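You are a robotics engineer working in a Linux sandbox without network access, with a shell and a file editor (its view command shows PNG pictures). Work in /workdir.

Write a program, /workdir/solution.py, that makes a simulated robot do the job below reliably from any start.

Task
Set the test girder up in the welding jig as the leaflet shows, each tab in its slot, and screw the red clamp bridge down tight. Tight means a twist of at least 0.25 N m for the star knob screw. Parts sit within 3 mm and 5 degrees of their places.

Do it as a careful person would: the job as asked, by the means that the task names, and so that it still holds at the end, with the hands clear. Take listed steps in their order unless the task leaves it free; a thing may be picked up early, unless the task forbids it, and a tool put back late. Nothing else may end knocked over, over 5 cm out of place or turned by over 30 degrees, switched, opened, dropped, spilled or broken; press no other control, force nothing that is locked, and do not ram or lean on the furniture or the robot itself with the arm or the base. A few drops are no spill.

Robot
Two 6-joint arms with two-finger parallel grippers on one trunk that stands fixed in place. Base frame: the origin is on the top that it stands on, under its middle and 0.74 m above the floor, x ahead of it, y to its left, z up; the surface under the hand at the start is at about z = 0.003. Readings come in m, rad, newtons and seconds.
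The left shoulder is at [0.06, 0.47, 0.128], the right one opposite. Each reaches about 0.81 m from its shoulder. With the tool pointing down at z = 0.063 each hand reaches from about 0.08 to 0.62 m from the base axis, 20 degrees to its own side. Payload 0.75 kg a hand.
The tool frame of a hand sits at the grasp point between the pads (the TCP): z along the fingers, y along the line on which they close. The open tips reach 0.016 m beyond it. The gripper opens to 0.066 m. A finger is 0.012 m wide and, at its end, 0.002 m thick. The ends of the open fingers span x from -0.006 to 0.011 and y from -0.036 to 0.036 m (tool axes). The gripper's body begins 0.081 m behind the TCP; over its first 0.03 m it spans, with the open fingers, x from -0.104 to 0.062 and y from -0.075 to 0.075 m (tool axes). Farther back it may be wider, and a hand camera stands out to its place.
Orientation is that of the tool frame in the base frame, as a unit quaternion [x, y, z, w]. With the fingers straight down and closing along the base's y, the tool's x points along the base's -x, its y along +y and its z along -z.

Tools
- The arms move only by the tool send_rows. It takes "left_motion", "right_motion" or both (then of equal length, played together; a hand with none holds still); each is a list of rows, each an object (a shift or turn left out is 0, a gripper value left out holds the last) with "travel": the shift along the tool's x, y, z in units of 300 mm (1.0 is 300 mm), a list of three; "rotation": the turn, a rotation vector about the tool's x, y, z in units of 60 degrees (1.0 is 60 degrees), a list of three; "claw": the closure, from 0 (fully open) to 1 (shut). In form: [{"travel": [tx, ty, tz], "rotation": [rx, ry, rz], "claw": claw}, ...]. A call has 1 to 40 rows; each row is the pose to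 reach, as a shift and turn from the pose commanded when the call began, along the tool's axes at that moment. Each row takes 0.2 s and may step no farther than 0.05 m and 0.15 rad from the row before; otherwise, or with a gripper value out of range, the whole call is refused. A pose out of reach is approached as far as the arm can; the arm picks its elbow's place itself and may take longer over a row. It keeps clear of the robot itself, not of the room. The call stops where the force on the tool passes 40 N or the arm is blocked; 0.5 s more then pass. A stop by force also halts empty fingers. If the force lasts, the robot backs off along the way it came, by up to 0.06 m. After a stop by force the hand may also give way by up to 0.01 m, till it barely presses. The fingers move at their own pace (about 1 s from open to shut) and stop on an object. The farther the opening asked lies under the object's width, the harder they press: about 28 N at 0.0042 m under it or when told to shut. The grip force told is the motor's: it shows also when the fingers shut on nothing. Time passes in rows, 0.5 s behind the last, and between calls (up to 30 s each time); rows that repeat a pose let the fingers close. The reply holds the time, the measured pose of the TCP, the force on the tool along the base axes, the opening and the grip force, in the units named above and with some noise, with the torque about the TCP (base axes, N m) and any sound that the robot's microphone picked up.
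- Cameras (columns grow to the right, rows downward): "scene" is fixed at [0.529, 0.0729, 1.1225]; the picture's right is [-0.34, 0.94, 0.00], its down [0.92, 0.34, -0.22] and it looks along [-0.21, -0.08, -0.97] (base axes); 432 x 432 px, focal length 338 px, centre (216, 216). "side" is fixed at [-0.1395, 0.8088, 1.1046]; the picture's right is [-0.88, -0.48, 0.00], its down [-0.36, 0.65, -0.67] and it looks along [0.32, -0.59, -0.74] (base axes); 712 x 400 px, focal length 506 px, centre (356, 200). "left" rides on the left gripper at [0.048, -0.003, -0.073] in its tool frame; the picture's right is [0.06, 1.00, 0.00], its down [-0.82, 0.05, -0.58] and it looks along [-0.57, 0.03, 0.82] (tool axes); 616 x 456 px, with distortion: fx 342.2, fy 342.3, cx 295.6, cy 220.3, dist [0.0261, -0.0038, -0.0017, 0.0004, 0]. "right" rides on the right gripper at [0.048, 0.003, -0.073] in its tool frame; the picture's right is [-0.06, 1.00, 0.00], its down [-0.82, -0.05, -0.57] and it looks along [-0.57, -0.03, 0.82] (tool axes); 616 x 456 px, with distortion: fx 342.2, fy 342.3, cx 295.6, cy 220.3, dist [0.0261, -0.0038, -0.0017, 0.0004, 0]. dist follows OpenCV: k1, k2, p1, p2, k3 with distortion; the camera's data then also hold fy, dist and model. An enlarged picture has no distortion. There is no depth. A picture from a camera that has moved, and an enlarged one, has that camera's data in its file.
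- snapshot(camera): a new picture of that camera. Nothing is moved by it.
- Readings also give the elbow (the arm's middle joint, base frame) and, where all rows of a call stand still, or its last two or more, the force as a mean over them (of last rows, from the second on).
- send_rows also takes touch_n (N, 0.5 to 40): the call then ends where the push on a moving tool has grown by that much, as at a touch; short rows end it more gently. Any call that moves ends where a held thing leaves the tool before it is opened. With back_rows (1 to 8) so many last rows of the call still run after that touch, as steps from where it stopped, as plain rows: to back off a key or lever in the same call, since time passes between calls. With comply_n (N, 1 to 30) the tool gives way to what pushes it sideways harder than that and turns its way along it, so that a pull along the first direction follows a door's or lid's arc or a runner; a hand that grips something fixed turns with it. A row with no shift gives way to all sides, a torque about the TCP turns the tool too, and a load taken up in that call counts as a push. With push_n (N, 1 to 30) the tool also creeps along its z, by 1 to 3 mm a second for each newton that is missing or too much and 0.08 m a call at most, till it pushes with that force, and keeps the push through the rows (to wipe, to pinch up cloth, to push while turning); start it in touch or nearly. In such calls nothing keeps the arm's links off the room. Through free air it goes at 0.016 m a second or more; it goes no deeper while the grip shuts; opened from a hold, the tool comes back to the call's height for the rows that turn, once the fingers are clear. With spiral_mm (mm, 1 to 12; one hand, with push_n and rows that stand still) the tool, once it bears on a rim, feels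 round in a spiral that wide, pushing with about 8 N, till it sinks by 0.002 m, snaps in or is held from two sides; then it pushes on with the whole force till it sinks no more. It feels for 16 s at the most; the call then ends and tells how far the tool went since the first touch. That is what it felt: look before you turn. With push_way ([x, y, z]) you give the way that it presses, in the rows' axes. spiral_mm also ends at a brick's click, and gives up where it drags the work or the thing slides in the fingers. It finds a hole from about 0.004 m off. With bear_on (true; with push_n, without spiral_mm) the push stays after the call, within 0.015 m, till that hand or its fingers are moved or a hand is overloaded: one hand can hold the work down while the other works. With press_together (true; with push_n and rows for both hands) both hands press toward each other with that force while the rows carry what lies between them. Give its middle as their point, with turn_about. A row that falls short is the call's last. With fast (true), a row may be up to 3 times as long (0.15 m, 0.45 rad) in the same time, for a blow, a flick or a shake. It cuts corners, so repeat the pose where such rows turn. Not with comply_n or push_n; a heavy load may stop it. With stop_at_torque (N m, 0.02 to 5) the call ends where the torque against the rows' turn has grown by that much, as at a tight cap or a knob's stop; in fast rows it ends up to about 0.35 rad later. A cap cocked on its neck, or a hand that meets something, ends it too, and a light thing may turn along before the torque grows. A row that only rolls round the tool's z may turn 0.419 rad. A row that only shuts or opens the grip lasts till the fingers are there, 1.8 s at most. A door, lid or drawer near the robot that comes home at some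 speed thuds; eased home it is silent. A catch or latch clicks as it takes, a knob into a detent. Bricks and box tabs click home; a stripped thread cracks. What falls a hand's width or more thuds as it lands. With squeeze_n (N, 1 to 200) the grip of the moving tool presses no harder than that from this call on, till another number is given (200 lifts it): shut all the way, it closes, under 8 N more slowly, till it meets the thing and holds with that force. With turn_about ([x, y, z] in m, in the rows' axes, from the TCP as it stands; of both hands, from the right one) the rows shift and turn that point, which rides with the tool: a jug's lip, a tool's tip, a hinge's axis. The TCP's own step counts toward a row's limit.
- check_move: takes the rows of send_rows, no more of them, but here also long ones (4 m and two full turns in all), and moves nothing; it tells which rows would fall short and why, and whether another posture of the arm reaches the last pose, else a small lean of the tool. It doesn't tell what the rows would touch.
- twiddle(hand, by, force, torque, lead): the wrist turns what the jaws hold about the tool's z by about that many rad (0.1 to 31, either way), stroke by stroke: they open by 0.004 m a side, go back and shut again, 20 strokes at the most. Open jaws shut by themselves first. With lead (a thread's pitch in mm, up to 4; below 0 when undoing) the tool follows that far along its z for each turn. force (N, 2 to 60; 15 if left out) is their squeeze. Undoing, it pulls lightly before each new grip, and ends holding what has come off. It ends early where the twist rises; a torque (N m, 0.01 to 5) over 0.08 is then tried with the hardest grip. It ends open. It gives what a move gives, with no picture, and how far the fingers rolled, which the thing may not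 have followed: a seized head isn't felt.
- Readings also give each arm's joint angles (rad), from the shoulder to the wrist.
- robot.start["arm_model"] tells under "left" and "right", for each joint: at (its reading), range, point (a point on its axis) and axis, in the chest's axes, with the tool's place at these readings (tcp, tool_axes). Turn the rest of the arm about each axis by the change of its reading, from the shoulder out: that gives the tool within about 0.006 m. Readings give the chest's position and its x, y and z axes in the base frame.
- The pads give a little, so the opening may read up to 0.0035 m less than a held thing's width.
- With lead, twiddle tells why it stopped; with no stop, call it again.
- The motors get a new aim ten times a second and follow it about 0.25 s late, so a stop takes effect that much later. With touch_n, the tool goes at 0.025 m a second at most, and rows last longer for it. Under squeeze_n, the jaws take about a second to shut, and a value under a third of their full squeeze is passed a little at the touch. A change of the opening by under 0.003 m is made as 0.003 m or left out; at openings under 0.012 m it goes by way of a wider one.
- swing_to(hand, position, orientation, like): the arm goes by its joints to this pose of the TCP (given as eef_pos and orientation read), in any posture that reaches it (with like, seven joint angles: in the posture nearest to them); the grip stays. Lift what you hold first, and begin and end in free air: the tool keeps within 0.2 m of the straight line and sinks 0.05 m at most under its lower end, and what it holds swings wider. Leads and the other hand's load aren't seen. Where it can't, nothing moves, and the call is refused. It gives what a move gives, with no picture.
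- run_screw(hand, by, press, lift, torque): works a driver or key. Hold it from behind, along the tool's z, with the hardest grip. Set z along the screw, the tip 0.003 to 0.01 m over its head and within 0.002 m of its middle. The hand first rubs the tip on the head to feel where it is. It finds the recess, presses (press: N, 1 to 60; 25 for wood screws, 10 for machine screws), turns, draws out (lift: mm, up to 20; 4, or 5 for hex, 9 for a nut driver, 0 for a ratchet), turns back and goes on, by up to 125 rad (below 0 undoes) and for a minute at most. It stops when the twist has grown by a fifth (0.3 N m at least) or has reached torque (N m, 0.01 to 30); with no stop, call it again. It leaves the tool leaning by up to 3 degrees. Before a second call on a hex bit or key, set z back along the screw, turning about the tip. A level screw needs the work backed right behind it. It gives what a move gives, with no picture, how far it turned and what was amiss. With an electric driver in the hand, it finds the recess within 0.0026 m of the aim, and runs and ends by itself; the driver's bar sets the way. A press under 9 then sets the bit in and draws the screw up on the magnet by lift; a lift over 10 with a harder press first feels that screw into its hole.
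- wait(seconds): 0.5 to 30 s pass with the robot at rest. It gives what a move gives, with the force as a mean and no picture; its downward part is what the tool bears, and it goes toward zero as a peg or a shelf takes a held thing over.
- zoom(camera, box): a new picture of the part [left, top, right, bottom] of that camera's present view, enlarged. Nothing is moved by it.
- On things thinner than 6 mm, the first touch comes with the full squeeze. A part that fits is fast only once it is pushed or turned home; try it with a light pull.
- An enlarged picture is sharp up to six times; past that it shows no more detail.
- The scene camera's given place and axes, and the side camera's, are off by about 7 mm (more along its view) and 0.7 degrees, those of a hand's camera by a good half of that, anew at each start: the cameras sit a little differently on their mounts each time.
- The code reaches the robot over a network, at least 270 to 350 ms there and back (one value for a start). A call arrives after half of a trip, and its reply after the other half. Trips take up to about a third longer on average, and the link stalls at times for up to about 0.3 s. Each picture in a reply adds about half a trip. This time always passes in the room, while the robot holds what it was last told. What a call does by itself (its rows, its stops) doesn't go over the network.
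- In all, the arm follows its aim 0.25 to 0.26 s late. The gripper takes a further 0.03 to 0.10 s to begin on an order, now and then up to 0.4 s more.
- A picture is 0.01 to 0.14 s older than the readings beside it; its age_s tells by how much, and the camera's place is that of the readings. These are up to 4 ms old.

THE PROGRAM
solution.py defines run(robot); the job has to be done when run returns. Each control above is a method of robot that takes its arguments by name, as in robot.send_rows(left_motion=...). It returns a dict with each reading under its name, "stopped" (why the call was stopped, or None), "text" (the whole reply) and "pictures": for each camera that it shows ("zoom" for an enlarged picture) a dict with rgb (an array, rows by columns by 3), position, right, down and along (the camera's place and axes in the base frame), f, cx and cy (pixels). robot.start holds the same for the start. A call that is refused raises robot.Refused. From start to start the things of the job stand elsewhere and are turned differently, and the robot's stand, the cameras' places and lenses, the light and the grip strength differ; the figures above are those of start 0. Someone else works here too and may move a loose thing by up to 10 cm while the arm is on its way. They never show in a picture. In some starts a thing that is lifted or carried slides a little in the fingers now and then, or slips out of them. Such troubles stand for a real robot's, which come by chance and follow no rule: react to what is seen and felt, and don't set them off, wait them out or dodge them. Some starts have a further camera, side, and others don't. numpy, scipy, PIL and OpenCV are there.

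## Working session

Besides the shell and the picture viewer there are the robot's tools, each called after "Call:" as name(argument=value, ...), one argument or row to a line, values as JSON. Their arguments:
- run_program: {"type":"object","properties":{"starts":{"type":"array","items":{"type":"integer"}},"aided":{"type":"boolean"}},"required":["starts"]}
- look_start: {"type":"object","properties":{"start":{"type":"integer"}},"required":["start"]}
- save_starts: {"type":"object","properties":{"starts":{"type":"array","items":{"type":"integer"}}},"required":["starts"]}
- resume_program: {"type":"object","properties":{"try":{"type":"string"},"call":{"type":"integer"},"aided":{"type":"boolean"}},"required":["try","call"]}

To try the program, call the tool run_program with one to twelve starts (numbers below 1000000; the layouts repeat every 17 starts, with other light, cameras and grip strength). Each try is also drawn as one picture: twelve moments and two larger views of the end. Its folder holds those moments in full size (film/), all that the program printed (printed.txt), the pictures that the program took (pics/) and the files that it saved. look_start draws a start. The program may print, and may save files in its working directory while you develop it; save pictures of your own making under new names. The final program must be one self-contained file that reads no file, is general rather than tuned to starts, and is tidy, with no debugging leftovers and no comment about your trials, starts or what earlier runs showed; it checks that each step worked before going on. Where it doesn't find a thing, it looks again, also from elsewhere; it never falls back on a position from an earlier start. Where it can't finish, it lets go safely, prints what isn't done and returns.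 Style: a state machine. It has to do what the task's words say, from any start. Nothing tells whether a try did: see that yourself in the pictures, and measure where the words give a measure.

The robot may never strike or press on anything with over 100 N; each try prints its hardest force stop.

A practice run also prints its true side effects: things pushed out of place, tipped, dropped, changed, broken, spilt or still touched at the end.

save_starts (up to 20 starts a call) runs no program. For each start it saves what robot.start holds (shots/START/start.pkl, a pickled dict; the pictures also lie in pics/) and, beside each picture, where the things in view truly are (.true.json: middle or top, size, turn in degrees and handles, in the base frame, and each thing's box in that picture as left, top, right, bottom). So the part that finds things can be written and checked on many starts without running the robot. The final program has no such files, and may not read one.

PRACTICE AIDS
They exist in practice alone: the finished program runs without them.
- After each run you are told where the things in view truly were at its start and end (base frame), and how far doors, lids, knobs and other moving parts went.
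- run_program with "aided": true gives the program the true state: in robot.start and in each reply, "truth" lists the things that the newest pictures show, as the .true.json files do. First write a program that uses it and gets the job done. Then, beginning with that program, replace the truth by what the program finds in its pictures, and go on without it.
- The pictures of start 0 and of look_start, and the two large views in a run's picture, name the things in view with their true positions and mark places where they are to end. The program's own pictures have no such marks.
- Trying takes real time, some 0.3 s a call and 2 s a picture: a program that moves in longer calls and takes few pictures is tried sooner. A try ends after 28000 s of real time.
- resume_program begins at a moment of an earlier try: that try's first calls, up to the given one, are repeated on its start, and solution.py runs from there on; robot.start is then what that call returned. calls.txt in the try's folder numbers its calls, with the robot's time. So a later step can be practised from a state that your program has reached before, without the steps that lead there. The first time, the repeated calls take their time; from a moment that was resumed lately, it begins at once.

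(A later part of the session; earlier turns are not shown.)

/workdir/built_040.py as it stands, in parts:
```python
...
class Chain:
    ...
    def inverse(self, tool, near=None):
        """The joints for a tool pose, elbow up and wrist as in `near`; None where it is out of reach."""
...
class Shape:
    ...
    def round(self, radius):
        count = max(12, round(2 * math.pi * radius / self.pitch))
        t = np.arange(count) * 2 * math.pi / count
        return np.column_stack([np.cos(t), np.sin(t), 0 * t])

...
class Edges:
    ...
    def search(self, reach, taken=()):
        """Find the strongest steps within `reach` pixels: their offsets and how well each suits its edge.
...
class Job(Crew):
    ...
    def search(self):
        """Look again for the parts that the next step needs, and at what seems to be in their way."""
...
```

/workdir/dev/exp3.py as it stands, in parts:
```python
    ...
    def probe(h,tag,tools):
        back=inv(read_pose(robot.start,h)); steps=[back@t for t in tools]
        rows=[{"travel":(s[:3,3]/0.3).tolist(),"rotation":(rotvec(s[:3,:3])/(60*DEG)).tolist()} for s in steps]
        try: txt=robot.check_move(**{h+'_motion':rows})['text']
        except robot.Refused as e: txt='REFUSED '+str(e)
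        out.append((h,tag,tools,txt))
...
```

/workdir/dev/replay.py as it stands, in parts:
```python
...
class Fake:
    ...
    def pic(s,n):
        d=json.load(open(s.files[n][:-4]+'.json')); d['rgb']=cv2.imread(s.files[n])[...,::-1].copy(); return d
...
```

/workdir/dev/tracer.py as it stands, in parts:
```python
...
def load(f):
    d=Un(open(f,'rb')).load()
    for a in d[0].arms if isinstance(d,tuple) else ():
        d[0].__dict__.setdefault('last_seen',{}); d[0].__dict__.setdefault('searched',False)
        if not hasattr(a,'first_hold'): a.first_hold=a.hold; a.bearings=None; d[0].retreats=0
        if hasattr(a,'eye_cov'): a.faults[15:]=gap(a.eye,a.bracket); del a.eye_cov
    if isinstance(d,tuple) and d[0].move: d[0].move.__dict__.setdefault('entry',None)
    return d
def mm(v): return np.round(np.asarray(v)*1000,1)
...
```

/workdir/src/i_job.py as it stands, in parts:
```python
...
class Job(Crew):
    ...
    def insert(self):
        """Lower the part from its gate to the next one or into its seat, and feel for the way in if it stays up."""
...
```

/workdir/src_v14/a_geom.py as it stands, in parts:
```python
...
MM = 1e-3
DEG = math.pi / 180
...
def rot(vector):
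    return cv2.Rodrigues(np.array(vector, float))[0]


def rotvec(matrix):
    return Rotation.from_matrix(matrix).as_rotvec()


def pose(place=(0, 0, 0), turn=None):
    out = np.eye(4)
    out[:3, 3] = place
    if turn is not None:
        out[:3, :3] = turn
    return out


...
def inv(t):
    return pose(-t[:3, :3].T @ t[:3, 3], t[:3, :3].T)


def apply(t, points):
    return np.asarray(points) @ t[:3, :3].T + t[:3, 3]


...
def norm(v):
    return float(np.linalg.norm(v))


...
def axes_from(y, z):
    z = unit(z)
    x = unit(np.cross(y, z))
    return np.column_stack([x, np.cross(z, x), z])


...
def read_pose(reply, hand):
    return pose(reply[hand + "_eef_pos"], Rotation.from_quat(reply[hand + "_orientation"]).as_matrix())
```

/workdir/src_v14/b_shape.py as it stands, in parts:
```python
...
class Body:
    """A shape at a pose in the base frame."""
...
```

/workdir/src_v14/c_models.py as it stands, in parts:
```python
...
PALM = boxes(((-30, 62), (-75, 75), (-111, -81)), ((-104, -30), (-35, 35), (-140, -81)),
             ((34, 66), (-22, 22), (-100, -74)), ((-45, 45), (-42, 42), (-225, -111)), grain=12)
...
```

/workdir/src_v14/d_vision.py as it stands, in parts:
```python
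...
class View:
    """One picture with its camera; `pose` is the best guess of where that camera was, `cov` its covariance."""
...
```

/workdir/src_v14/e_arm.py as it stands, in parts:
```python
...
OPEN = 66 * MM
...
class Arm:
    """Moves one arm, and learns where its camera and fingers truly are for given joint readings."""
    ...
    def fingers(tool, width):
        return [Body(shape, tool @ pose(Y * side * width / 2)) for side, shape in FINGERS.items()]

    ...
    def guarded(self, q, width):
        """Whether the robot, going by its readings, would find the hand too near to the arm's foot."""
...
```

View /tmp/s.png

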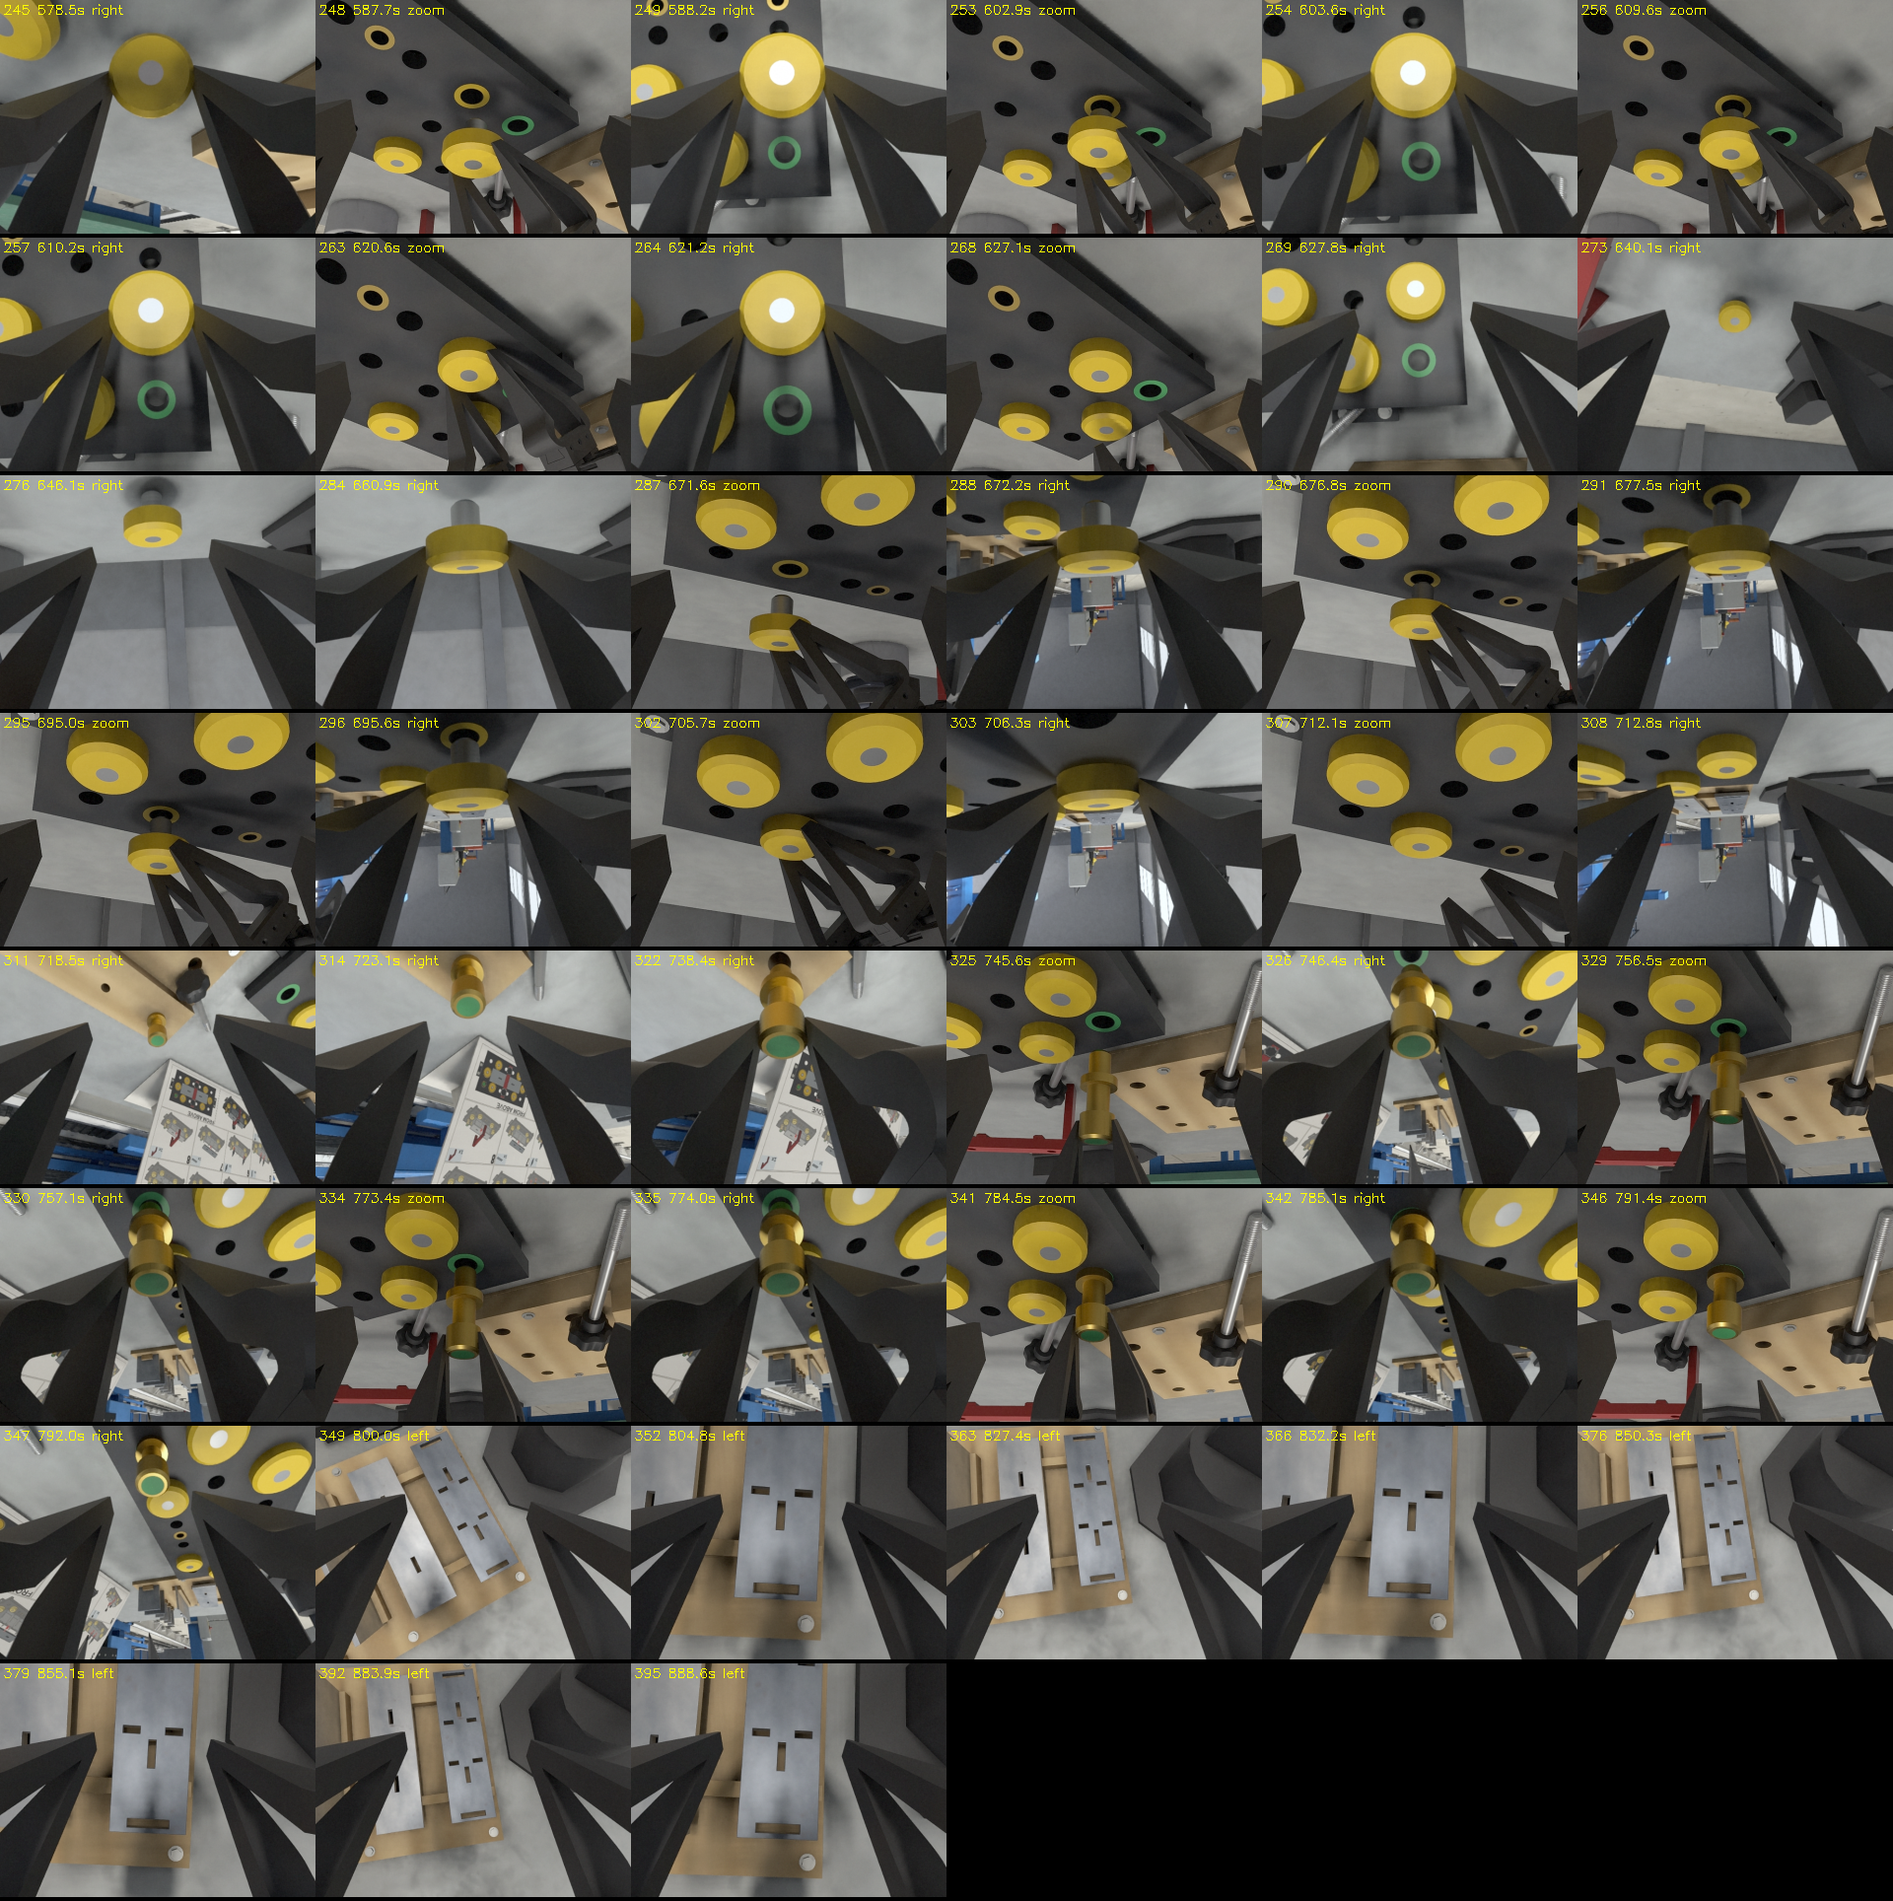

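```bash
cd /workdir; cat > solution.py <<'EOF'
import sys,pickle,itertools,time
sys.path[:0]=['/workdir/src','/workdir/dev']
from e_arm import *
def run(robot):
    arm=Arm(robot,'left'); here=read_pose(robot.start,'left'); out=[]; t0=time.time()
    def rows(tools,claw):
        steps=[inv(here)@t for t in tools]
        return [{"travel":(s[:3,3]/0.3).tolist(),"rotation":(rotvec(s[:3,:3])/(60*DEG)).tolist(),"claw":claw} for s in steps]
    cases=[(b,y,l,z,c) for b,y,l,z,c in itertools.product((5,),(90,-90,60,-60,120,-120),(0,-20,20,40),(0.03,),(0,))]
    cases+=[(5,90,0,0.03,0.3),(5,90,0,0.03,1),(5,90,0,0.02,0),(5,90,0,0.045,0),(5,90,0,0.06,0),(5,90,0,0.08,0),(-15,90,0,0.03,0),(25,90,0,0.03,0),(-35,90,0,0.03,0),(5,0,0,0.03,0),(5,180,0,0.03,0)]
    for bearing_,yaw,lean,z,claw in cases:
        way=rot(Z*bearing_*DEG)@X
        turn=rot(Z*(bearing_+yaw)*DEG)@rot(Y*(180+lean)*DEG)
        rs=np.r_[0.25,np.arange(0.21,0.133,-0.002)]
        tools=[pose(arm.footing+way*r+Z*z,turn) for r in rs]
        try: text=robot.check_move(left_motion=rows(tools,claw))['text']
        except robot.Refused as e: text='REFUSED '+str(e)
        out.append(((bearing_,yaw,lean,z,claw),rs,tools,text))
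        if time.time()-t0>150: break
    pickle.dump(out,open('probe.pkl','wb')); print(len(out),time.time()-t0); print(out[0][3][:600])
EOF
```

```text
(no output)
```

Call:
run_program(
  starts=[305],
)

```text
start 305: the program ran to its end; ended at 13 s after 35 calls; force stops 0; side effects: none; picture: runs/042_start305/film.png
truly, at the start (base frame, m): dark bottom flange middle [0.226, 0.485, 0.023], turned -90.0 degrees; bright top flange middle [0.316, 0.485, 0.023], turned -90.0 degrees; long web plate middle [0.385, 0.485, 0.04], turned -90.0 degrees; narrow stiffener middle [0.452, 0.597, 0.037], turned -90.0 degrees; narrow stiffener middle [0.452, 0.552, 0.037], turned -90.0 degrees; narrow stiffener middle [0.452, 0.507, 0.037], turned -90.0 degrees; narrow stiffener middle [0.452, 0.462, 0.037], turned -90.0 degrees; girder end plate middle [0.452, 0.417, 0.037], turned -90.0 degrees; girder end plate middle [0.452, 0.372, 0.037], turned -90.0 degrees; yellow stop disc middle [0.352, -0.032, 0.017], turned 85.0 degrees; yellow stop disc middle [0.223, -0.296, 0.017], turned -12.0 degrees; yellow stop disc middle [0.409, -0.353, 0.017], turned 149.0 degrees; yellow stop disc middle [0.1, -0.241, 0.017], turned 94.0 degrees; yellow stop disc middle [0.402, 0.112, 0.017], turned 151.0 degrees; yellow stop disc middle [0.375, -0.251, 0.023], turned -90.0 degrees; brass earth stud middle [0.452, -0.099, 0.058], turned -90.0 degrees
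truly, at the end (base frame, m): dark bottom flange middle [0.226, 0.485, 0.023], turned -90.0 degrees; bright top flange middle [0.316, 0.485, 0.023], turned -90.0 degrees; long web plate middle [0.385, 0.485, 0.04], turned -90.0 degrees; narrow stiffener middle [0.452, 0.597, 0.037], turned -90.0 degrees; narrow stiffener middle [0.452, 0.552, 0.037], turned -90.0 degrees; narrow stiffener middle [0.452, 0.507, 0.037], turned -90.0 degrees; narrow stiffener middle [0.452, 0.462, 0.037], turned -90.0 degrees; girder end plate middle [0.452, 0.417, 0.037], turned -90.0 degrees; girder end plate middle [0.452, 0.372, 0.037], turned -90.0 degrees; yellow stop disc middle [0.352, -0.032, 0.017], turned 85.0 degrees; yellow stop disc middle [0.223, -0.296, 0.017], turned -12.0 degrees; yellow stop disc middle [0.409, -0.353, 0.017], turned 149.0 degrees; yellow stop disc middle [0.1, -0.241, 0.017], turned 94.0 degrees; yellow stop disc middle [0.402, 0.112, 0.017], turned 151.0 degrees; yellow stop disc middle [0.375, -0.251, 0.023], turned -90.0 degrees; brass earth stud middle [0.452, -0.099, 0.058], turned -90.0 degrees
35 25.90544629096985
left hand would fall short: row 24, 25, 26, 27, 28, 29, 30, 31, 32, 33, 34, 35, 36, 37, 38, 39, 40 (row 24: the arm would meet the robot's body; short by 0.005 m and 0.0 rad; no clear posture reaches the last pose from here)
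```

```bash
cd /workdir; cp built_040.py solution.py; cat > /tmp/g1.py <<'EOF'
import sys,pickle,re
sys.path[:0]=['/workdir/src','/workdir/dev']
from e_arm import *
class R: start=pickle.load(open('/workdir/shots/305/start.pkl','rb'))
arm=Arm(R,'left'); print(arm.footing)
for case,rs,tools,text in pickle.load(open('/workdir/runs/042_start305/probe.pkl','rb')):
    m=re.search(r'\(row (\d+): ([^;]*);',text)
    mine=None
    for r,t in zip(rs,tools):
        q=arm.chain.inverse(t)
        if q is not None and arm.guarded(q,OPEN*(1-case[4])): mine=r; break
    print(case, (round(rs[int(m[1])-1]*1000),m[2][-22:],re.search(r'short by [\d.]+ m',text)[0]) if m else text[:80], 'mine',mine and round(mine*1000))
EOF
python /tmp/g1.py
```

```text
[0.0602 0.4699 0.    ]
(5, 90, 0, 0.03, 0) (166, " meet the robot's body", 'short by 0.005 m') mine 178
(5, 90, -20, 0.03, 0) (164, " meet the robot's body", 'short by 0.004 m') mine 178
(5, 90, 20, 0.03, 0) (166, " meet the robot's body", 'short by 0.005 m') mine 178
(5, 90, 40, 0.03, 0) (174, " meet the robot's body", 'short by 0.004 m') mine 176
(5, -90, 0, 0.03, 0) (166, " meet the robot's body", 'short by 0.005 m') mine 178
(5, -90, -20, 0.03, 0) (168, " meet the robot's body", 'short by 0.003 m') mine 178
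(5, -90, 20, 0.03, 0) (164, " meet the robot's body", 'short by 0.005 m') mine 178
(5, -90, 40, 0.03, 0) (170, " meet the robot's body", 'short by 0.004 m') mine 176
(5, 60, 0, 0.03, 0) (170, " meet the robot's body", 'short by 0.004 m') mine 180
(5, 60, -20, 0.03, 0) (174, " meet the robot's body", 'short by 0.003 m') mine 210
(5, 60, 20, 0.03, 0) (162, " meet the robot's body", 'short by 0.005 m') mine 166
(5, 60, 40, 0.03, 0) (152, " meet the robot's body", 'short by 0.005 m') mine 158
(5, -60, 0, 0.03, 0) (166, " meet the robot's body", 'short by 0.004 m') mine 180
(5, -60, -20, 0.03, 0) (178, " meet the robot's body", 'short by 0.005 m') mine 210
(5, -60, 20, 0.03, 0) (156, " meet the robot's body", 'short by 0.004 m') mine 166
(5, -60, 40, 0.03, 0) (146, " meet the robot's body", 'short by 0.005 m') mine 158
(5, 120, 0, 0.03, 0) (166, " meet the robot's body", 'short by 0.004 m') mine 180
(5, 120, -20, 0.03, 0) (154, " meet the robot's body", 'short by 0.005 m') mine 166
(5, 120, 20, 0.03, 0) (178, " meet the robot's body", 'short by 0.004 m') mine 196
(5, 120, 40, 0.03, 0) (204, " meet the robot's body", 'short by 0.004 m') mine 210
(5, -120, 0, 0.03, 0) (170, " meet the robot's body", 'short by 0.004 m') mine 180
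(5, -120, -20, 0.03, 0) (162, " meet the robot's body", 'short by 0.004 m') mine 166
(5, -120, 20, 0.03, 0) (174, " meet the robot's body", 'short by 0.004 m') mine 196
(5, -120, 40, 0.03, 0) (198, " meet the robot's body", 'short by 0.004 m') mine 210
(5, 90, 0, 0.03, 0.3) (166, " meet the robot's body", 'short by 0.005 m') mine 168
(5, 90, 0, 0.03, 1) (166, " meet the robot's body", 'short by 0.005 m') mine 146
(5, 90, 0, 0.02, 0) (168, " meet the robot's body", 'short by 0.003 m') mine 182
(5, 90, 0, 0.045, 0) (164, " meet the robot's body", 'short by 0.005 m') mine 174
(5, 90, 0, 0.06, 0) (158, " meet the robot's body", 'short by 0.005 m') mine 170
(5, 90, 0, 0.08, 0) (148, " meet the robot's body", 'short by 0.005 m') mine 162
(-15, 90, 0, 0.03, 0) (166, " meet the robot's body", 'short by 0.005 m') mine 178
(25, 90, 0, 0.03, 0) (172, " meet the robot's body", 'short by 0.003 m') mine 178
(-35, 90, 0, 0.03, 0) (168, " meet the robot's body", 'short by 0.004 m') mine 178
(5, 0, 0, 0.03, 0) every row is in reach mine None
(5, 180, 0, 0.03, 0) (250, '(1 is at the shoulder)', 'short by 0.005 m') mine None
```

```bash
cd /workdir; cat > /tmp/g2.py <<'EOF'
import sys,pickle,re
sys.path[:0]=['/workdir/src','/workdir/dev']
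from e_arm import *
np.set_printoptions(precision=1,suppress=True,linewidth=200)
class R: start=pickle.load(open('/workdir/shots/305/start.pkl','rb'))
arm=Arm(R,'left')
D=[]
for case,rs,tools,text in pickle.load(open('/workdir/runs/042_start305/probe.pkl','rb')):
    m=re.search(r'\(row (\d+): ([^;]*);',text)
    if m and 'body' in m[2]: D.append((case,tools[int(m[1])-1]))
def radius(tool,H,palm=True):
    hand=Arm.fingers(tool,OPEN)+[Body(PALM,tool)]*palm
    P=np.vstack([apply(b.pose,b.shape.cloud) for b in hand]); P=P[P[:,2]<H]
    return np.linalg.norm((P-arm.footing)[:,:2],axis=1).min() if len(P) else 9
for H in (60,65,70,75,80,85,90):
    for palm in (0,1):
        r=np.array([radius(t,H*MM,palm) for c,t in D])*1000
        print(H,palm,r.round(),'sd %.1f'%r[r<500].std())
print([c[:4] for c,t in D])
EOF
python /tmp/g2.py; grep -n "def flange_kind" -A22 src/c_models.py; grep -n "LEANS =" src/c_models.py; sed -n 135,185p src/c_models.py
```

```text
60 0 [ 114.  111.  114.  121.  114.  115.  112.  118.  117.  112.  116.  112.  113.  116.  110.  106.  114.  109.  116.  127.  118.  117.  112.  121.  114.  114.  113.  117.  117. 9000.  114.  120.  116.] sd 3.9
60 1 [ 114.  111.  114.  121.  114.  115.  112.  118.  117.  112.  116.  112.  113.  116.  110.  106.  114.  109.  116.  127.  118.  117.  112.  121.  114.  114.  113.  117.  117. 9000.  114.  120.  116.] sd 3.9
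65 0 [112. 110. 112. 120. 112. 114. 110. 116. 116. 110. 116. 112. 112. 114. 110. 106. 112. 109. 114. 122. 116. 117. 110. 116. 112. 112. 111. 115. 115. 113. 112. 118. 114.] sd 3.3
65 1 [112. 110. 112. 120. 112. 114. 110. 116. 116. 110. 116. 112. 112. 114. 110. 106. 112. 109. 114. 122. 116. 117. 110. 116. 112. 112. 111. 115. 115. 113. 112. 118. 114.] sd 3.3
70 0 [111. 109. 111. 119. 111. 113. 109. 115. 114. 106. 115. 112. 110. 110. 110. 106. 111. 108. 111. 118. 115. 116. 107. 112. 111. 111. 110. 113. 113. 112. 111. 117. 113.] sd 3.1
70 1 [111. 109. 111. 119. 111. 113. 109. 115. 114. 106. 115. 112. 110. 110. 110. 106. 111. 108. 111. 118. 115. 116. 107. 112. 111. 111. 110. 113. 113. 112. 111. 117. 113.] sd 3.1
75 0 [109. 107. 109. 118. 109. 111. 107. 114. 112. 105. 115. 112. 108. 109. 109. 106. 108. 108. 109. 114. 112. 115. 105. 108. 109. 109. 107. 112. 111. 109. 109. 115. 111.] sd 3.1
75 1 [109. 107. 109. 118. 109. 111. 107. 114. 112. 105. 115. 112. 108. 109. 109. 106. 108. 108. 109. 105. 112. 115. 105.  99. 109. 109. 107. 112. 111. 109. 109. 115. 111.] sd 3.6
80 0 [108. 105. 107. 116. 108. 109. 105. 112. 111. 101. 115. 112. 107. 105. 109. 106. 107. 107. 105. 112. 111. 115. 101. 106. 108. 108. 107. 110. 109. 107. 108. 114. 110.] sd 3.5
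80 1 [108. 105. 107. 116. 108. 109. 105. 112. 111. 101. 115. 112. 107. 105. 109. 106. 107. 107. 105. 104. 111. 115. 101.  99. 108. 108. 107. 110. 109. 107. 108. 114. 110.] sd 3.9
85 0 [105. 104. 106. 115. 105. 108. 104. 111. 110.  99. 114. 112. 106. 103. 109. 106. 106. 107. 103. 112. 110. 114.  99. 106. 105. 105. 104. 109. 107. 105. 105. 111. 107.] sd 3.8
85 1 [105. 104. 106. 115. 105. 108. 104. 111. 110.  76. 114. 112. 106.  79. 109. 106. 106. 107. 103. 104. 110. 114.  99.  98. 105. 105. 104. 109. 107. 105. 105. 111. 107.] sd 8.0
90 0 [105. 103. 105. 114. 105. 107. 103. 110. 107.  96. 114. 112. 103. 100. 108. 106. 103. 106.  99. 112. 107. 114.  95. 106. 105. 105. 103. 107. 106. 103. 105. 111. 107.] sd 4.6
90 1 [105. 103. 105. 114. 105. 107. 103. 110. 107.  76. 114. 112. 103.  79. 108. 106. 103. 106.  99. 104. 107. 114.  95.  98. 105. 105. 103. 107. 106. 103. 105. 111. 107.] sd 8.0
[(5, 90, 0, 0.03), (5, 90, -20, 0.03), (5, 90, 20, 0.03), (5, 90, 40, 0.03), (5, -90, 0, 0.03), (5, -90, -20, 0.03), (5, -90, 20, 0.03), (5, -90, 40, 0.03), (5, 60, 0, 0.03), (5, 60, -20, 0.03), (5, 60, 20, 0.03), (5, 60, 40, 0.03), (5, -60, 0, 0.03), (5, -60, -20, 0.03), (5, -60, 20, 0.03), (5, -60, 40, 0.03), (5, 120, 0, 0.03), (5, 120, -20, 0.03), (5, 120, 20, 0.03), (5, 120, 40, 0.03), (5, -120, 0, 0.03), (5, -120, -20, 0.03), (5, -120, 20, 0.03), (5, -120, 40, 0.03), (5, 90, 0, 0.03), (5, 90, 0, 0.03), (5, 90, 0, 0.02), (5, 90, 0, 0.045), (5, 90, 0, 0.06), (5, 90, 0, 0.08), (-15, 90, 0, 0.03), (25, 90, 0, 0.03), (-35, 90, 0, 0.03)]
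217:def flange_kind(name, slots):
218-    s = Shape()
219-    s.box((-28, 28), (-103, 103), (0, 6))
220-    for x, y, width, length in slots:
221-        s.slot(x, y, 6, width, length)
222-        s.slot(x, y, 0, width, length, -Z)
223-    kind = Kind(name, s.done(), (0, 0, 3), reversible(6), [(UPRIGHT, 180)],
224-                leaning(12) + leaning(22, 45, first=tipped(Z, 90)))
225-    # Held far from its middle, a flange swings down between the pads.
226-    for y, cost in ((0, 0), (15, 0.4), (19, 1.2), (30, 9), (45, 14)):
227-        kind.hold((0, y, 0.7), X, -Z, 56, (0, 10, 20, 30, 35, 40, 45, 50), cost)
228-    return kind
229-
230-
231-def plate_shape(width, height, thick, tabs, tab, both_ends=False):
232-    """An upright plate across y, with the origin in the middle of the edge that it stands on."""
233-    s = Shape(PLAIN, 2)
234-    s.box((-width / 2, width / 2), (-thick / 2, thick / 2), (0, height))
235-    for x, (root, way) in itertools.product(tabs, [(0, -1)] + [(height, 1)] * both_ends):
236-        s.block([(x + i * (tab / 2 - chamfer), j * (thick / 2 - chamfer), root + way * out)
237-                 for out, chamfer in ((0, 0), (4.2, 0), (5.5, 1.3)) for i in (-1, 1) for j in (-1, 1)], weight=0.8)
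238-    return s.fuse().done()
239-
176:LEANS = (0, 10, 20, 30, 40, 50, 60)

    `twins` map it onto itself, `rests` are the ways it can lie on a level top (a tilt, and the turn after which
    it looks the same), `propped` are tilts at which it may lean on something, `lookalikes` map it nearly onto itself
    and `spot` is a point in its main colour. A round part with lobes is handled as if it had none, but it is looked
    for at `spins` that lie `spin` apart.
    """

    def __init__(self, name, shape, spot, twins, rests, propped, lobes=0, lookalikes=()):
        self.name, self.shape, self.spot = name, shape, np.array(spot) * MM
        self.twins, self.lookalikes, self.round, self.grips = twins, lookalikes, len(twins) > 8, []
        self.spin = 2 * math.pi / lobes / 3 if lobes else 0
        self.spins = [yawed((0, 0, 0), spin) for spin in sorted({0, -self.spin, self.spin}, key=abs)]
        self.rests = [self.resting(tilt, period) for tilt, period in rests]
        self.propped = [self.resting(tilt, 360) for tilt in propped]

    def resting(self, tilt, period):
        place = -tilt @ self.spot
        place[2] = -(self.shape.hull @ tilt[2]).min()
        return pose(place, tilt), period * DEG

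    def twin_near(self, own, other):
        """Of the poses in which the part is as it is in its own, the nearest to the other one."""
        if self.round:
            return pose(own[:3, 3], turn_between(other[:3, 2], own[:3, 2]) @ other[:3, :3])
        return max((own @ twin for twin in self.twins), key=lambda t: np.vdot(t[:3, :3], other[:3, :3]))

    def hold(self, tips, closing, reaching, width, leans=(0,), cost=0.0, sunk=0.0):
        """Add grips with the fingertips down to the point `tips`, or `sunk` past it, leaning by so many degrees."""
        for sign in (1,) if self.round else (1, -1):
            for lean in sorted({side * lean for lean in leans for side in (1, -1)}):
                turn = axes_from(np.multiply(closing, sign), reaching) @ rot(Y * lean * DEG)
                place = np.array(tips, float) - turn @ (4, 0, 15.8 - sunk)
                if not sunk:
                    place -= unit(reaching) * 5 * abs(math.sin(lean * DEG))
                self.grips.append(Grip(at(*place, turn), width * MM, cost + min(4, (lean / 50) ** 2)))
        return self


ROUND = [yawed((0, 0, 0), k * 15 * DEG) for k in range(24)]
TWOFOLD = [np.eye(4), yawed((0, 0, 0), math.pi)]
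UPRIGHT = np.eye(3)
LEANS = (0, 10, 20, 30, 40, 50, 60)


def reversible(height):
    """The twins of a plate that is the same upside down."""
    return TWOFOLD + [twin @ at(z=height, turn=rot(Y * math.pi)) for twin in TWOFOLD]


def tipped(axis, degrees):
    return rot(axis * degrees * DEG)
```

```bash
cd /workdir; cat > /tmp/r3.py <<'EOF'
import sys; sys.path.insert(0,'/workdir/dev')
from replay import *
r=Fake('040_start305',305)
print([(n,os.path.basename(f).split('_')[1][0]) for n,f in r.files.items() if n<70])
print([(n,os.path.basename(f).split('_')[1][0]) for n,f in r.files.items() if n>345])
for n in r.files:
    if n>345:
        v=View(r.pic(n)); a=Arm(r,'left'); t=v.given@inv(a.mount); print(n,mm(t[:3,3]-a.footing),t[:3,2].round(2),t[:3,0].round(2))
EOF
python /tmp/r3.py
```

```text
[(5, 's'), (6, 'z'), (7, 'z'), (8, 'z'), (9, 'z'), (10, 'z'), (11, 'z'), (12, 'z'), (13, 'z'), (15, 'l'), (17, 'l'), (19, 'l'), (21, 'l'), (23, 'l'), (25, 'l'), (27, 'l'), (29, 'l'), (31, 'l'), (34, 'r'), (36, 'r'), (38, 'r'), (40, 'r'), (42, 'r'), (45, 'r'), (47, 'r'), (49, 'r'), (51, 'r'), (54, 'r'), (56, 'z'), (58, 'z'), (60, 'z'), (62, 'l'), (65, 'l')]
[(346, 'z'), (347, 'r'), (349, 'l'), (352, 'l'), (363, 'l'), (366, 'l'), (376, 'l'), (379, 'l'), (392, 'l'), (395, 'l'), (405, 'l'), (408, 'l'), (419, 'l'), (422, 'l'), (433, 'l'), (436, 'l'), (447, 'l'), (450, 'l'), (459, 'l'), (462, 'l'), (473, 'l'), (476, 'l'), (487, 'l'), (490, 'l'), (500, 'l'), (503, 'l')]
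346 [ 349.7 -319.8  157.6] [-0.28 -0.56 -0.78] [ 0.43  0.66 -0.62]
347 [ 264.4 -461.8  125.7] [ 0.04  0.35 -0.94] [-0.38 -0.86 -0.34]
349 [190.3  73.7 165.2] [-0.36 -0.55 -0.75] [-0.38 -0.65  0.66]
352 [156.4  77.5  60.8] [-0.02 -0.62 -0.78] [-0.01 -0.78  0.62]
363 [165.8  79.7 162.5] [-0.14 -0.65 -0.75] [-0.13 -0.74  0.66]
366 [156.2  77.6  64. ] [-0.02 -0.62 -0.79] [-0.03 -0.78  0.62]
376 [166.1  80.4 161.3] [-0.15 -0.65 -0.74] [-0.13 -0.73  0.67]
379 [158.1  74.6  66.4] [-0.02 -0.55 -0.84] [-0.02 -0.84  0.55]
392 [167.2  79.9 161.9] [-0.15 -0.65 -0.75] [-0.14 -0.74  0.66]
395 [156.9  75.4  63.4] [-0.03 -0.62 -0.78] [-0.02 -0.78  0.62]
405 [166.6  80.1 162.8] [-0.15 -0.65 -0.75] [-0.13 -0.74  0.66]
408 [157.2  74.2  66.4] [-0.02 -0.55 -0.84] [-0.02 -0.84  0.55]
419 [168.1  79.5 163.5] [-0.14 -0.65 -0.75] [-0.14 -0.73  0.66]
422 [156.9  76.6  62.8] [-0.03 -0.62 -0.78] [-0.02 -0.78  0.62]
433 [166.9  79.7 162. ] [-0.15 -0.65 -0.75] [-0.13 -0.73  0.66]
436 [157.8  73.5  65.3] [-0.02 -0.55 -0.84] [-0.02 -0.84  0.55]
447 [167.2  80.  161.5] [-0.14 -0.65 -0.75] [-0.14 -0.73  0.66]
450 [158.1  76.4  62.8] [-0.02 -0.62 -0.78] [-0.02 -0.78  0.62]
459 [167.4  80.1 162.5] [-0.15 -0.65 -0.75] [-0.13 -0.74  0.66]
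462 [157.3  72.1  65.7] [-0.01 -0.61 -0.79] [ 0.02  0.79 -0.61]
473 [167.3  78.9 162.6] [-0.15 -0.65 -0.75] [-0.14 -0.74  0.66]
476 [157.1  74.5  65. ] [-0.02 -0.55 -0.84] [-0.02 -0.83  0.55]
487 [169.6  79.5 162.5] [-0.14 -0.65 -0.75] [-0.14 -0.74  0.66]
490 [158.1  73.2  65.9] [-0.01 -0.62 -0.79] [ 0.02  0.79 -0.62]
500 [189.   73.8 163. ] [-0.36 -0.56 -0.74] [-0.38 -0.64  0.67]
503 [156.1  75.3  57.6] [-0.03 -0.68 -0.73] [-0.02 -0.73  0.68]
```

```bash
cd /workdir; cat > solution.py <<'EOF'
import sys,pickle,itertools,time
sys.path[:0]=['/workdir/src','/workdir/dev']
from e_arm import *
def run(robot):
    arm=Arm(robot,'left'); out=[]; t0=time.time(); here=read_pose(robot.start,'left')
    def rows(tools,claw):
        steps=[inv(here)@t for t in tools]
        return [{"travel":(s[:3,3]/0.3).tolist(),"rotation":(rotvec(s[:3,:3])/(60*DEG)).tolist(),"claw":claw} for s in steps]
    def probe(sign,lean,y,z,claw):
        turn=axes_from(X*sign,-Z)@rot(Y*lean*sign*DEG)
        xs=np.r_[0.24,np.arange(0.186,0.1095,-0.002)]
        tools=[pose(arm.footing+np.array([x,y*MM,(z+5*abs(math.sin(lean*DEG)))*MM])-turn@np.array([4,0,15.8])*MM,turn) for x in xs]
        try: text=robot.check_move(left_motion=rows(tools,claw))['text']
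        except robot.Refused as e: text='REFUSED '+str(e)
        out.append(((sign,lean,y,z,claw),xs,tools,text))
    for sign,lean,y in itertools.product((1,-1),(-50,-35,-15,0,15,35,50),(-45,-15,15,34,60)):
        if lean*y>=0 or abs(y)<20 or time.time()-t0<0: probe(sign,lean,y,20.7,0)
        elif sign>0: probe(sign,lean,y,20.7,0)
    for z in (12,28,36): probe(1,35,34,z,0); probe(1,-35,34,z,0)
    robot.send_rows(left_motion=[{"claw":0.3}])
    probe(1,35,34,20.7,0.3); probe(1,-35,34,20.7,0.3); probe(1,0,15,20.7,0.3)
    pickle.dump(out,open('probe.pkl','wb')); print(len(out),time.time()-t0)
EOF
```

```text
(no output)
```

Call:
run_program(
  starts=[305],
)

```text
start 305: the program ran to its end; ended at 28 s after 71 calls; force stops 0; side effects: none; picture: runs/043_start305/film.png
truly, at the start (base frame, m): dark bottom flange middle [0.226, 0.485, 0.023], turned -90.0 degrees; bright top flange middle [0.316, 0.485, 0.023], turned -90.0 degrees; long web plate middle [0.385, 0.485, 0.04], turned -90.0 degrees; narrow stiffener middle [0.452, 0.597, 0.037], turned -90.0 degrees; narrow stiffener middle [0.452, 0.552, 0.037], turned -90.0 degrees; narrow stiffener middle [0.452, 0.507, 0.037], turned -90.0 degrees; narrow stiffener middle [0.452, 0.462, 0.037], turned -90.0 degrees; girder end plate middle [0.452, 0.417, 0.037], turned -90.0 degrees; girder end plate middle [0.452, 0.372, 0.037], turned -90.0 degrees; yellow stop disc middle [0.352, -0.032, 0.017], turned 85.0 degrees; yellow stop disc middle [0.223, -0.296, 0.017], turned -12.0 degrees; yellow stop disc middle [0.409, -0.353, 0.017], turned 149.0 degrees; yellow stop disc middle [0.1, -0.241, 0.017], turned 94.0 degrees; yellow stop disc middle [0.402, 0.112, 0.017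], turned 151.0 degrees; yellow stop disc middle [0.375, -0.251, 0.023], turned -90.0 degrees; brass earth stud middle [0.452, -0.099, 0.058], turned -90.0 degrees
truly, at the end (base frame, m): dark bottom flange middle [0.226, 0.485, 0.023], turned -90.0 degrees; bright top flange middle [0.316, 0.485, 0.023], turned -90.0 degrees; long web plate middle [0.385, 0.485, 0.04], turned -90.0 degrees; narrow stiffener middle [0.452, 0.597, 0.037], turned -90.0 degrees; narrow stiffener middle [0.452, 0.552, 0.037], turned -90.0 degrees; narrow stiffener middle [0.452, 0.507, 0.037], turned -90.0 degrees; narrow stiffener middle [0.452, 0.462, 0.037], turned -90.0 degrees; girder end plate middle [0.452, 0.417, 0.037], turned -90.0 degrees; girder end plate middle [0.452, 0.372, 0.037], turned -90.0 degrees; yellow stop disc middle [0.352, -0.032, 0.017], turned 85.0 degrees; yellow stop disc middle [0.223, -0.296, 0.017], turned -12.0 degrees; yellow stop disc middle [0.409, -0.353, 0.017], turned 149.0 degrees; yellow stop disc middle [0.1, -0.241, 0.017], turned 94.0 degrees; yellow stop disc middle [0.402, 0.112, 0.017], turned 151.0 degrees; yellow stop disc middle [0.375, -0.251, 0.023], turned -90.0 degrees; brass earth stud middle [0.452, -0.099, 0.058], turned -90.0 degrees
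70 64.93235349655151
```

```bash
cd /workdir; cp built_040.py solution.py; cat > /tmp/g3.py <<'EOF'
import sys,pickle,re
sys.path[:0]=['/workdir/src','/workdir/dev']
from e_arm import *
np.set_printoptions(precision=1,suppress=True,linewidth=200)
class R: start=pickle.load(open('/workdir/shots/305/start.pkl','rb'))
arm=Arm(R,'left')
for case,xs,tools,text in pickle.load(open('/workdir/runs/043_start305/probe.pkl','rb')):
    m=re.search(r'\(row (\d+): ([^;]*);',text)
    mine=None
    for r,t in zip(xs,tools):
        q=arm.chain.inverse(t)
        if q is not None and arm.guarded(q,OPEN*(1-case[4])): mine=r; break
    print(case,'zy %.2f'%tools[0][1,2],(round(xs[int(m[1])-1]*1000),m[2][-12:]) if m else text[:40], 'mine',mine and round(mine*1000))
EOF
python /tmp/g3.py
```

```text
(1, -50, -45, 20.7, 0) zy -0.77 (180, "robot's body") mine 186
(1, -50, -15, 20.7, 0) zy -0.77 (172, "robot's body") mine 178
(1, -50, 15, 20.7, 0) zy -0.77 (162, "robot's body") mine 164
(1, -50, 34, 20.7, 0) zy -0.77 (154, "robot's body") mine 156
(1, -50, 60, 20.7, 0) zy -0.77 (136, "robot's body") mine 140
(1, -35, -45, 20.7, 0) zy -0.57 (164, "robot's body") mine 184
(1, -35, -15, 20.7, 0) zy -0.57 (166, "robot's body") mine 176
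(1, -35, 15, 20.7, 0) zy -0.57 (164, "robot's body") mine 170
(1, -35, 34, 20.7, 0) zy -0.57 (160, "robot's body") mine 164
(1, -35, 60, 20.7, 0) zy -0.57 (148, "robot's body") mine 146
(1, -15, -45, 20.7, 0) zy -0.26 (162, "robot's body") mine 178
(1, -15, -15, 20.7, 0) zy -0.26 (164, "robot's body") mine 178
(1, -15, 15, 20.7, 0) zy -0.26 (162, "robot's body") mine 176
(1, -15, 34, 20.7, 0) zy -0.26 (162, "robot's body") mine 172
(1, -15, 60, 20.7, 0) zy -0.26 (160, "robot's body") mine 162
(1, 0, -45, 20.7, 0) zy 0.00 (162, "robot's body") mine 172
(1, 0, -15, 20.7, 0) zy 0.00 (162, "robot's body") mine 176
(1, 0, 15, 20.7, 0) zy 0.00 (164, "robot's body") mine 176
(1, 0, 34, 20.7, 0) zy 0.00 (162, "robot's body") mine 176
(1, 0, 60, 20.7, 0) zy 0.00 (164, "robot's body") mine 170
(1, 15, -45, 20.7, 0) zy 0.26 (158, "robot's body") mine 166
(1, 15, -15, 20.7, 0) zy 0.26 (162, "robot's body") mine 174
(1, 15, 15, 20.7, 0) zy 0.26 (162, "robot's body") mine 178
(1, 15, 34, 20.7, 0) zy 0.26 (164, "robot's body") mine 178
(1, 15, 60, 20.7, 0) zy 0.26 (164, "robot's body") mine 178
(1, 35, -45, 20.7, 0) zy 0.57 (150, "robot's body") mine 152
(1, 35, -15, 20.7, 0) zy 0.57 (160, "robot's body") mine 170
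(1, 35, 15, 20.7, 0) zy 0.57 (162, "robot's body") mine 176
(1, 35, 34, 20.7, 0) zy 0.57 (164, "robot's body") mine 184
(1, 35, 60, 20.7, 0) zy 0.57 (170, "robot's body") mine 186
(1, 50, -45, 20.7, 0) zy 0.77 (142, "robot's body") mine 148
(1, 50, -15, 20.7, 0) zy 0.77 (158, "robot's body") mine 162
(1, 50, 15, 20.7, 0) zy 0.77 (168, "robot's body") mine 176
(1, 50, 34, 20.7, 0) zy 0.77 (176, "robot's body") mine 184
(1, 50, 60, 20.7, 0) zy 0.77 (178, "robot's body") mine 186
(-1, -50, -45, 20.7, 0) zy -0.77 (180, "robot's body") mine 186
(-1, -50, -15, 20.7, 0) zy -0.77 (172, "robot's body") mine 176
(-1, -50, 15, 20.7, 0) zy -0.77 (160, "robot's body") mine 162
(-1, -35, -45, 20.7, 0) zy -0.57 (176, "robot's body") mine 186
(-1, -35, -15, 20.7, 0) zy -0.57 (172, "robot's body") mine 176
(-1, -35, 15, 20.7, 0) zy -0.57 (162, "robot's body") mine 170
(-1, -15, -45, 20.7, 0) zy -0.26 (160, "robot's body") mine 178
(-1, -15, -15, 20.7, 0) zy -0.26 (164, "robot's body") mine 178
(-1, -15, 15, 20.7, 0) zy -0.26 (164, "robot's body") mine 174
(-1, 0, -45, 20.7, 0) zy 0.00 (162, "robot's body") mine 174
(-1, 0, -15, 20.7, 0) zy 0.00 (162, "robot's body") mine 176
(-1, 0, 15, 20.7, 0) zy 0.00 (164, "robot's body") mine 176
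(-1, 0, 34, 20.7, 0) zy 0.00 (164, "robot's body") mine 176
(-1, 0, 60, 20.7, 0) zy 0.00 (162, "robot's body") mine 168
(-1, 15, -15, 20.7, 0) zy 0.26 (160, "robot's body") mine 176
(-1, 15, 15, 20.7, 0) zy 0.26 (162, "robot's body") mine 178
(-1, 15, 34, 20.7, 0) zy 0.26 (162, "robot's body") mine 178
(-1, 15, 60, 20.7, 0) zy 0.26 (164, "robot's body") mine 174
(-1, 35, -15, 20.7, 0) zy 0.57 (160, "robot's body") mine 170
(-1, 35, 15, 20.7, 0) zy 0.57 (162, "robot's body") mine 176
(-1, 35, 34, 20.7, 0) zy 0.57 (162, "robot's body") mine 180
(-1, 35, 60, 20.7, 0) zy 0.57 (164, "robot's body") mine 186
(-1, 50, -15, 20.7, 0) zy 0.77 (158, "robot's body") mine 164
(-1, 50, 15, 20.7, 0) zy 0.77 (170, "robot's body") mine 176
(-1, 50, 34, 20.7, 0) zy 0.77 (176, "robot's body") mine 182
(-1, 50, 60, 20.7, 0) zy 0.77 (178, "robot's body") mine 186
(1, 35, 34, 12, 0) zy 0.57 (178, "robot's body") mine 186
(1, -35, 34, 12, 0) zy -0.57 (160, "robot's body") mine 164
(1, 35, 34, 28, 0) zy 0.57 (162, "robot's body") mine 178
(1, -35, 34, 28, 0) zy -0.57 (158, "robot's body") mine 162
(1, 35, 34, 36, 0) zy 0.57 (162, "robot's body") mine 176
(1, -35, 34, 36, 0) zy -0.57 (156, "robot's body") mine 160
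(1, 35, 34, 20.7, 0.3) zy 0.57 (154, "robot's body") mine 184
(1, -35, 34, 20.7, 0.3) zy -0.57 (150, "robot's body") mine 154
(1, 0, 15, 20.7, 0.3) zy 0.00 (154, "robot's body") mine 166
```

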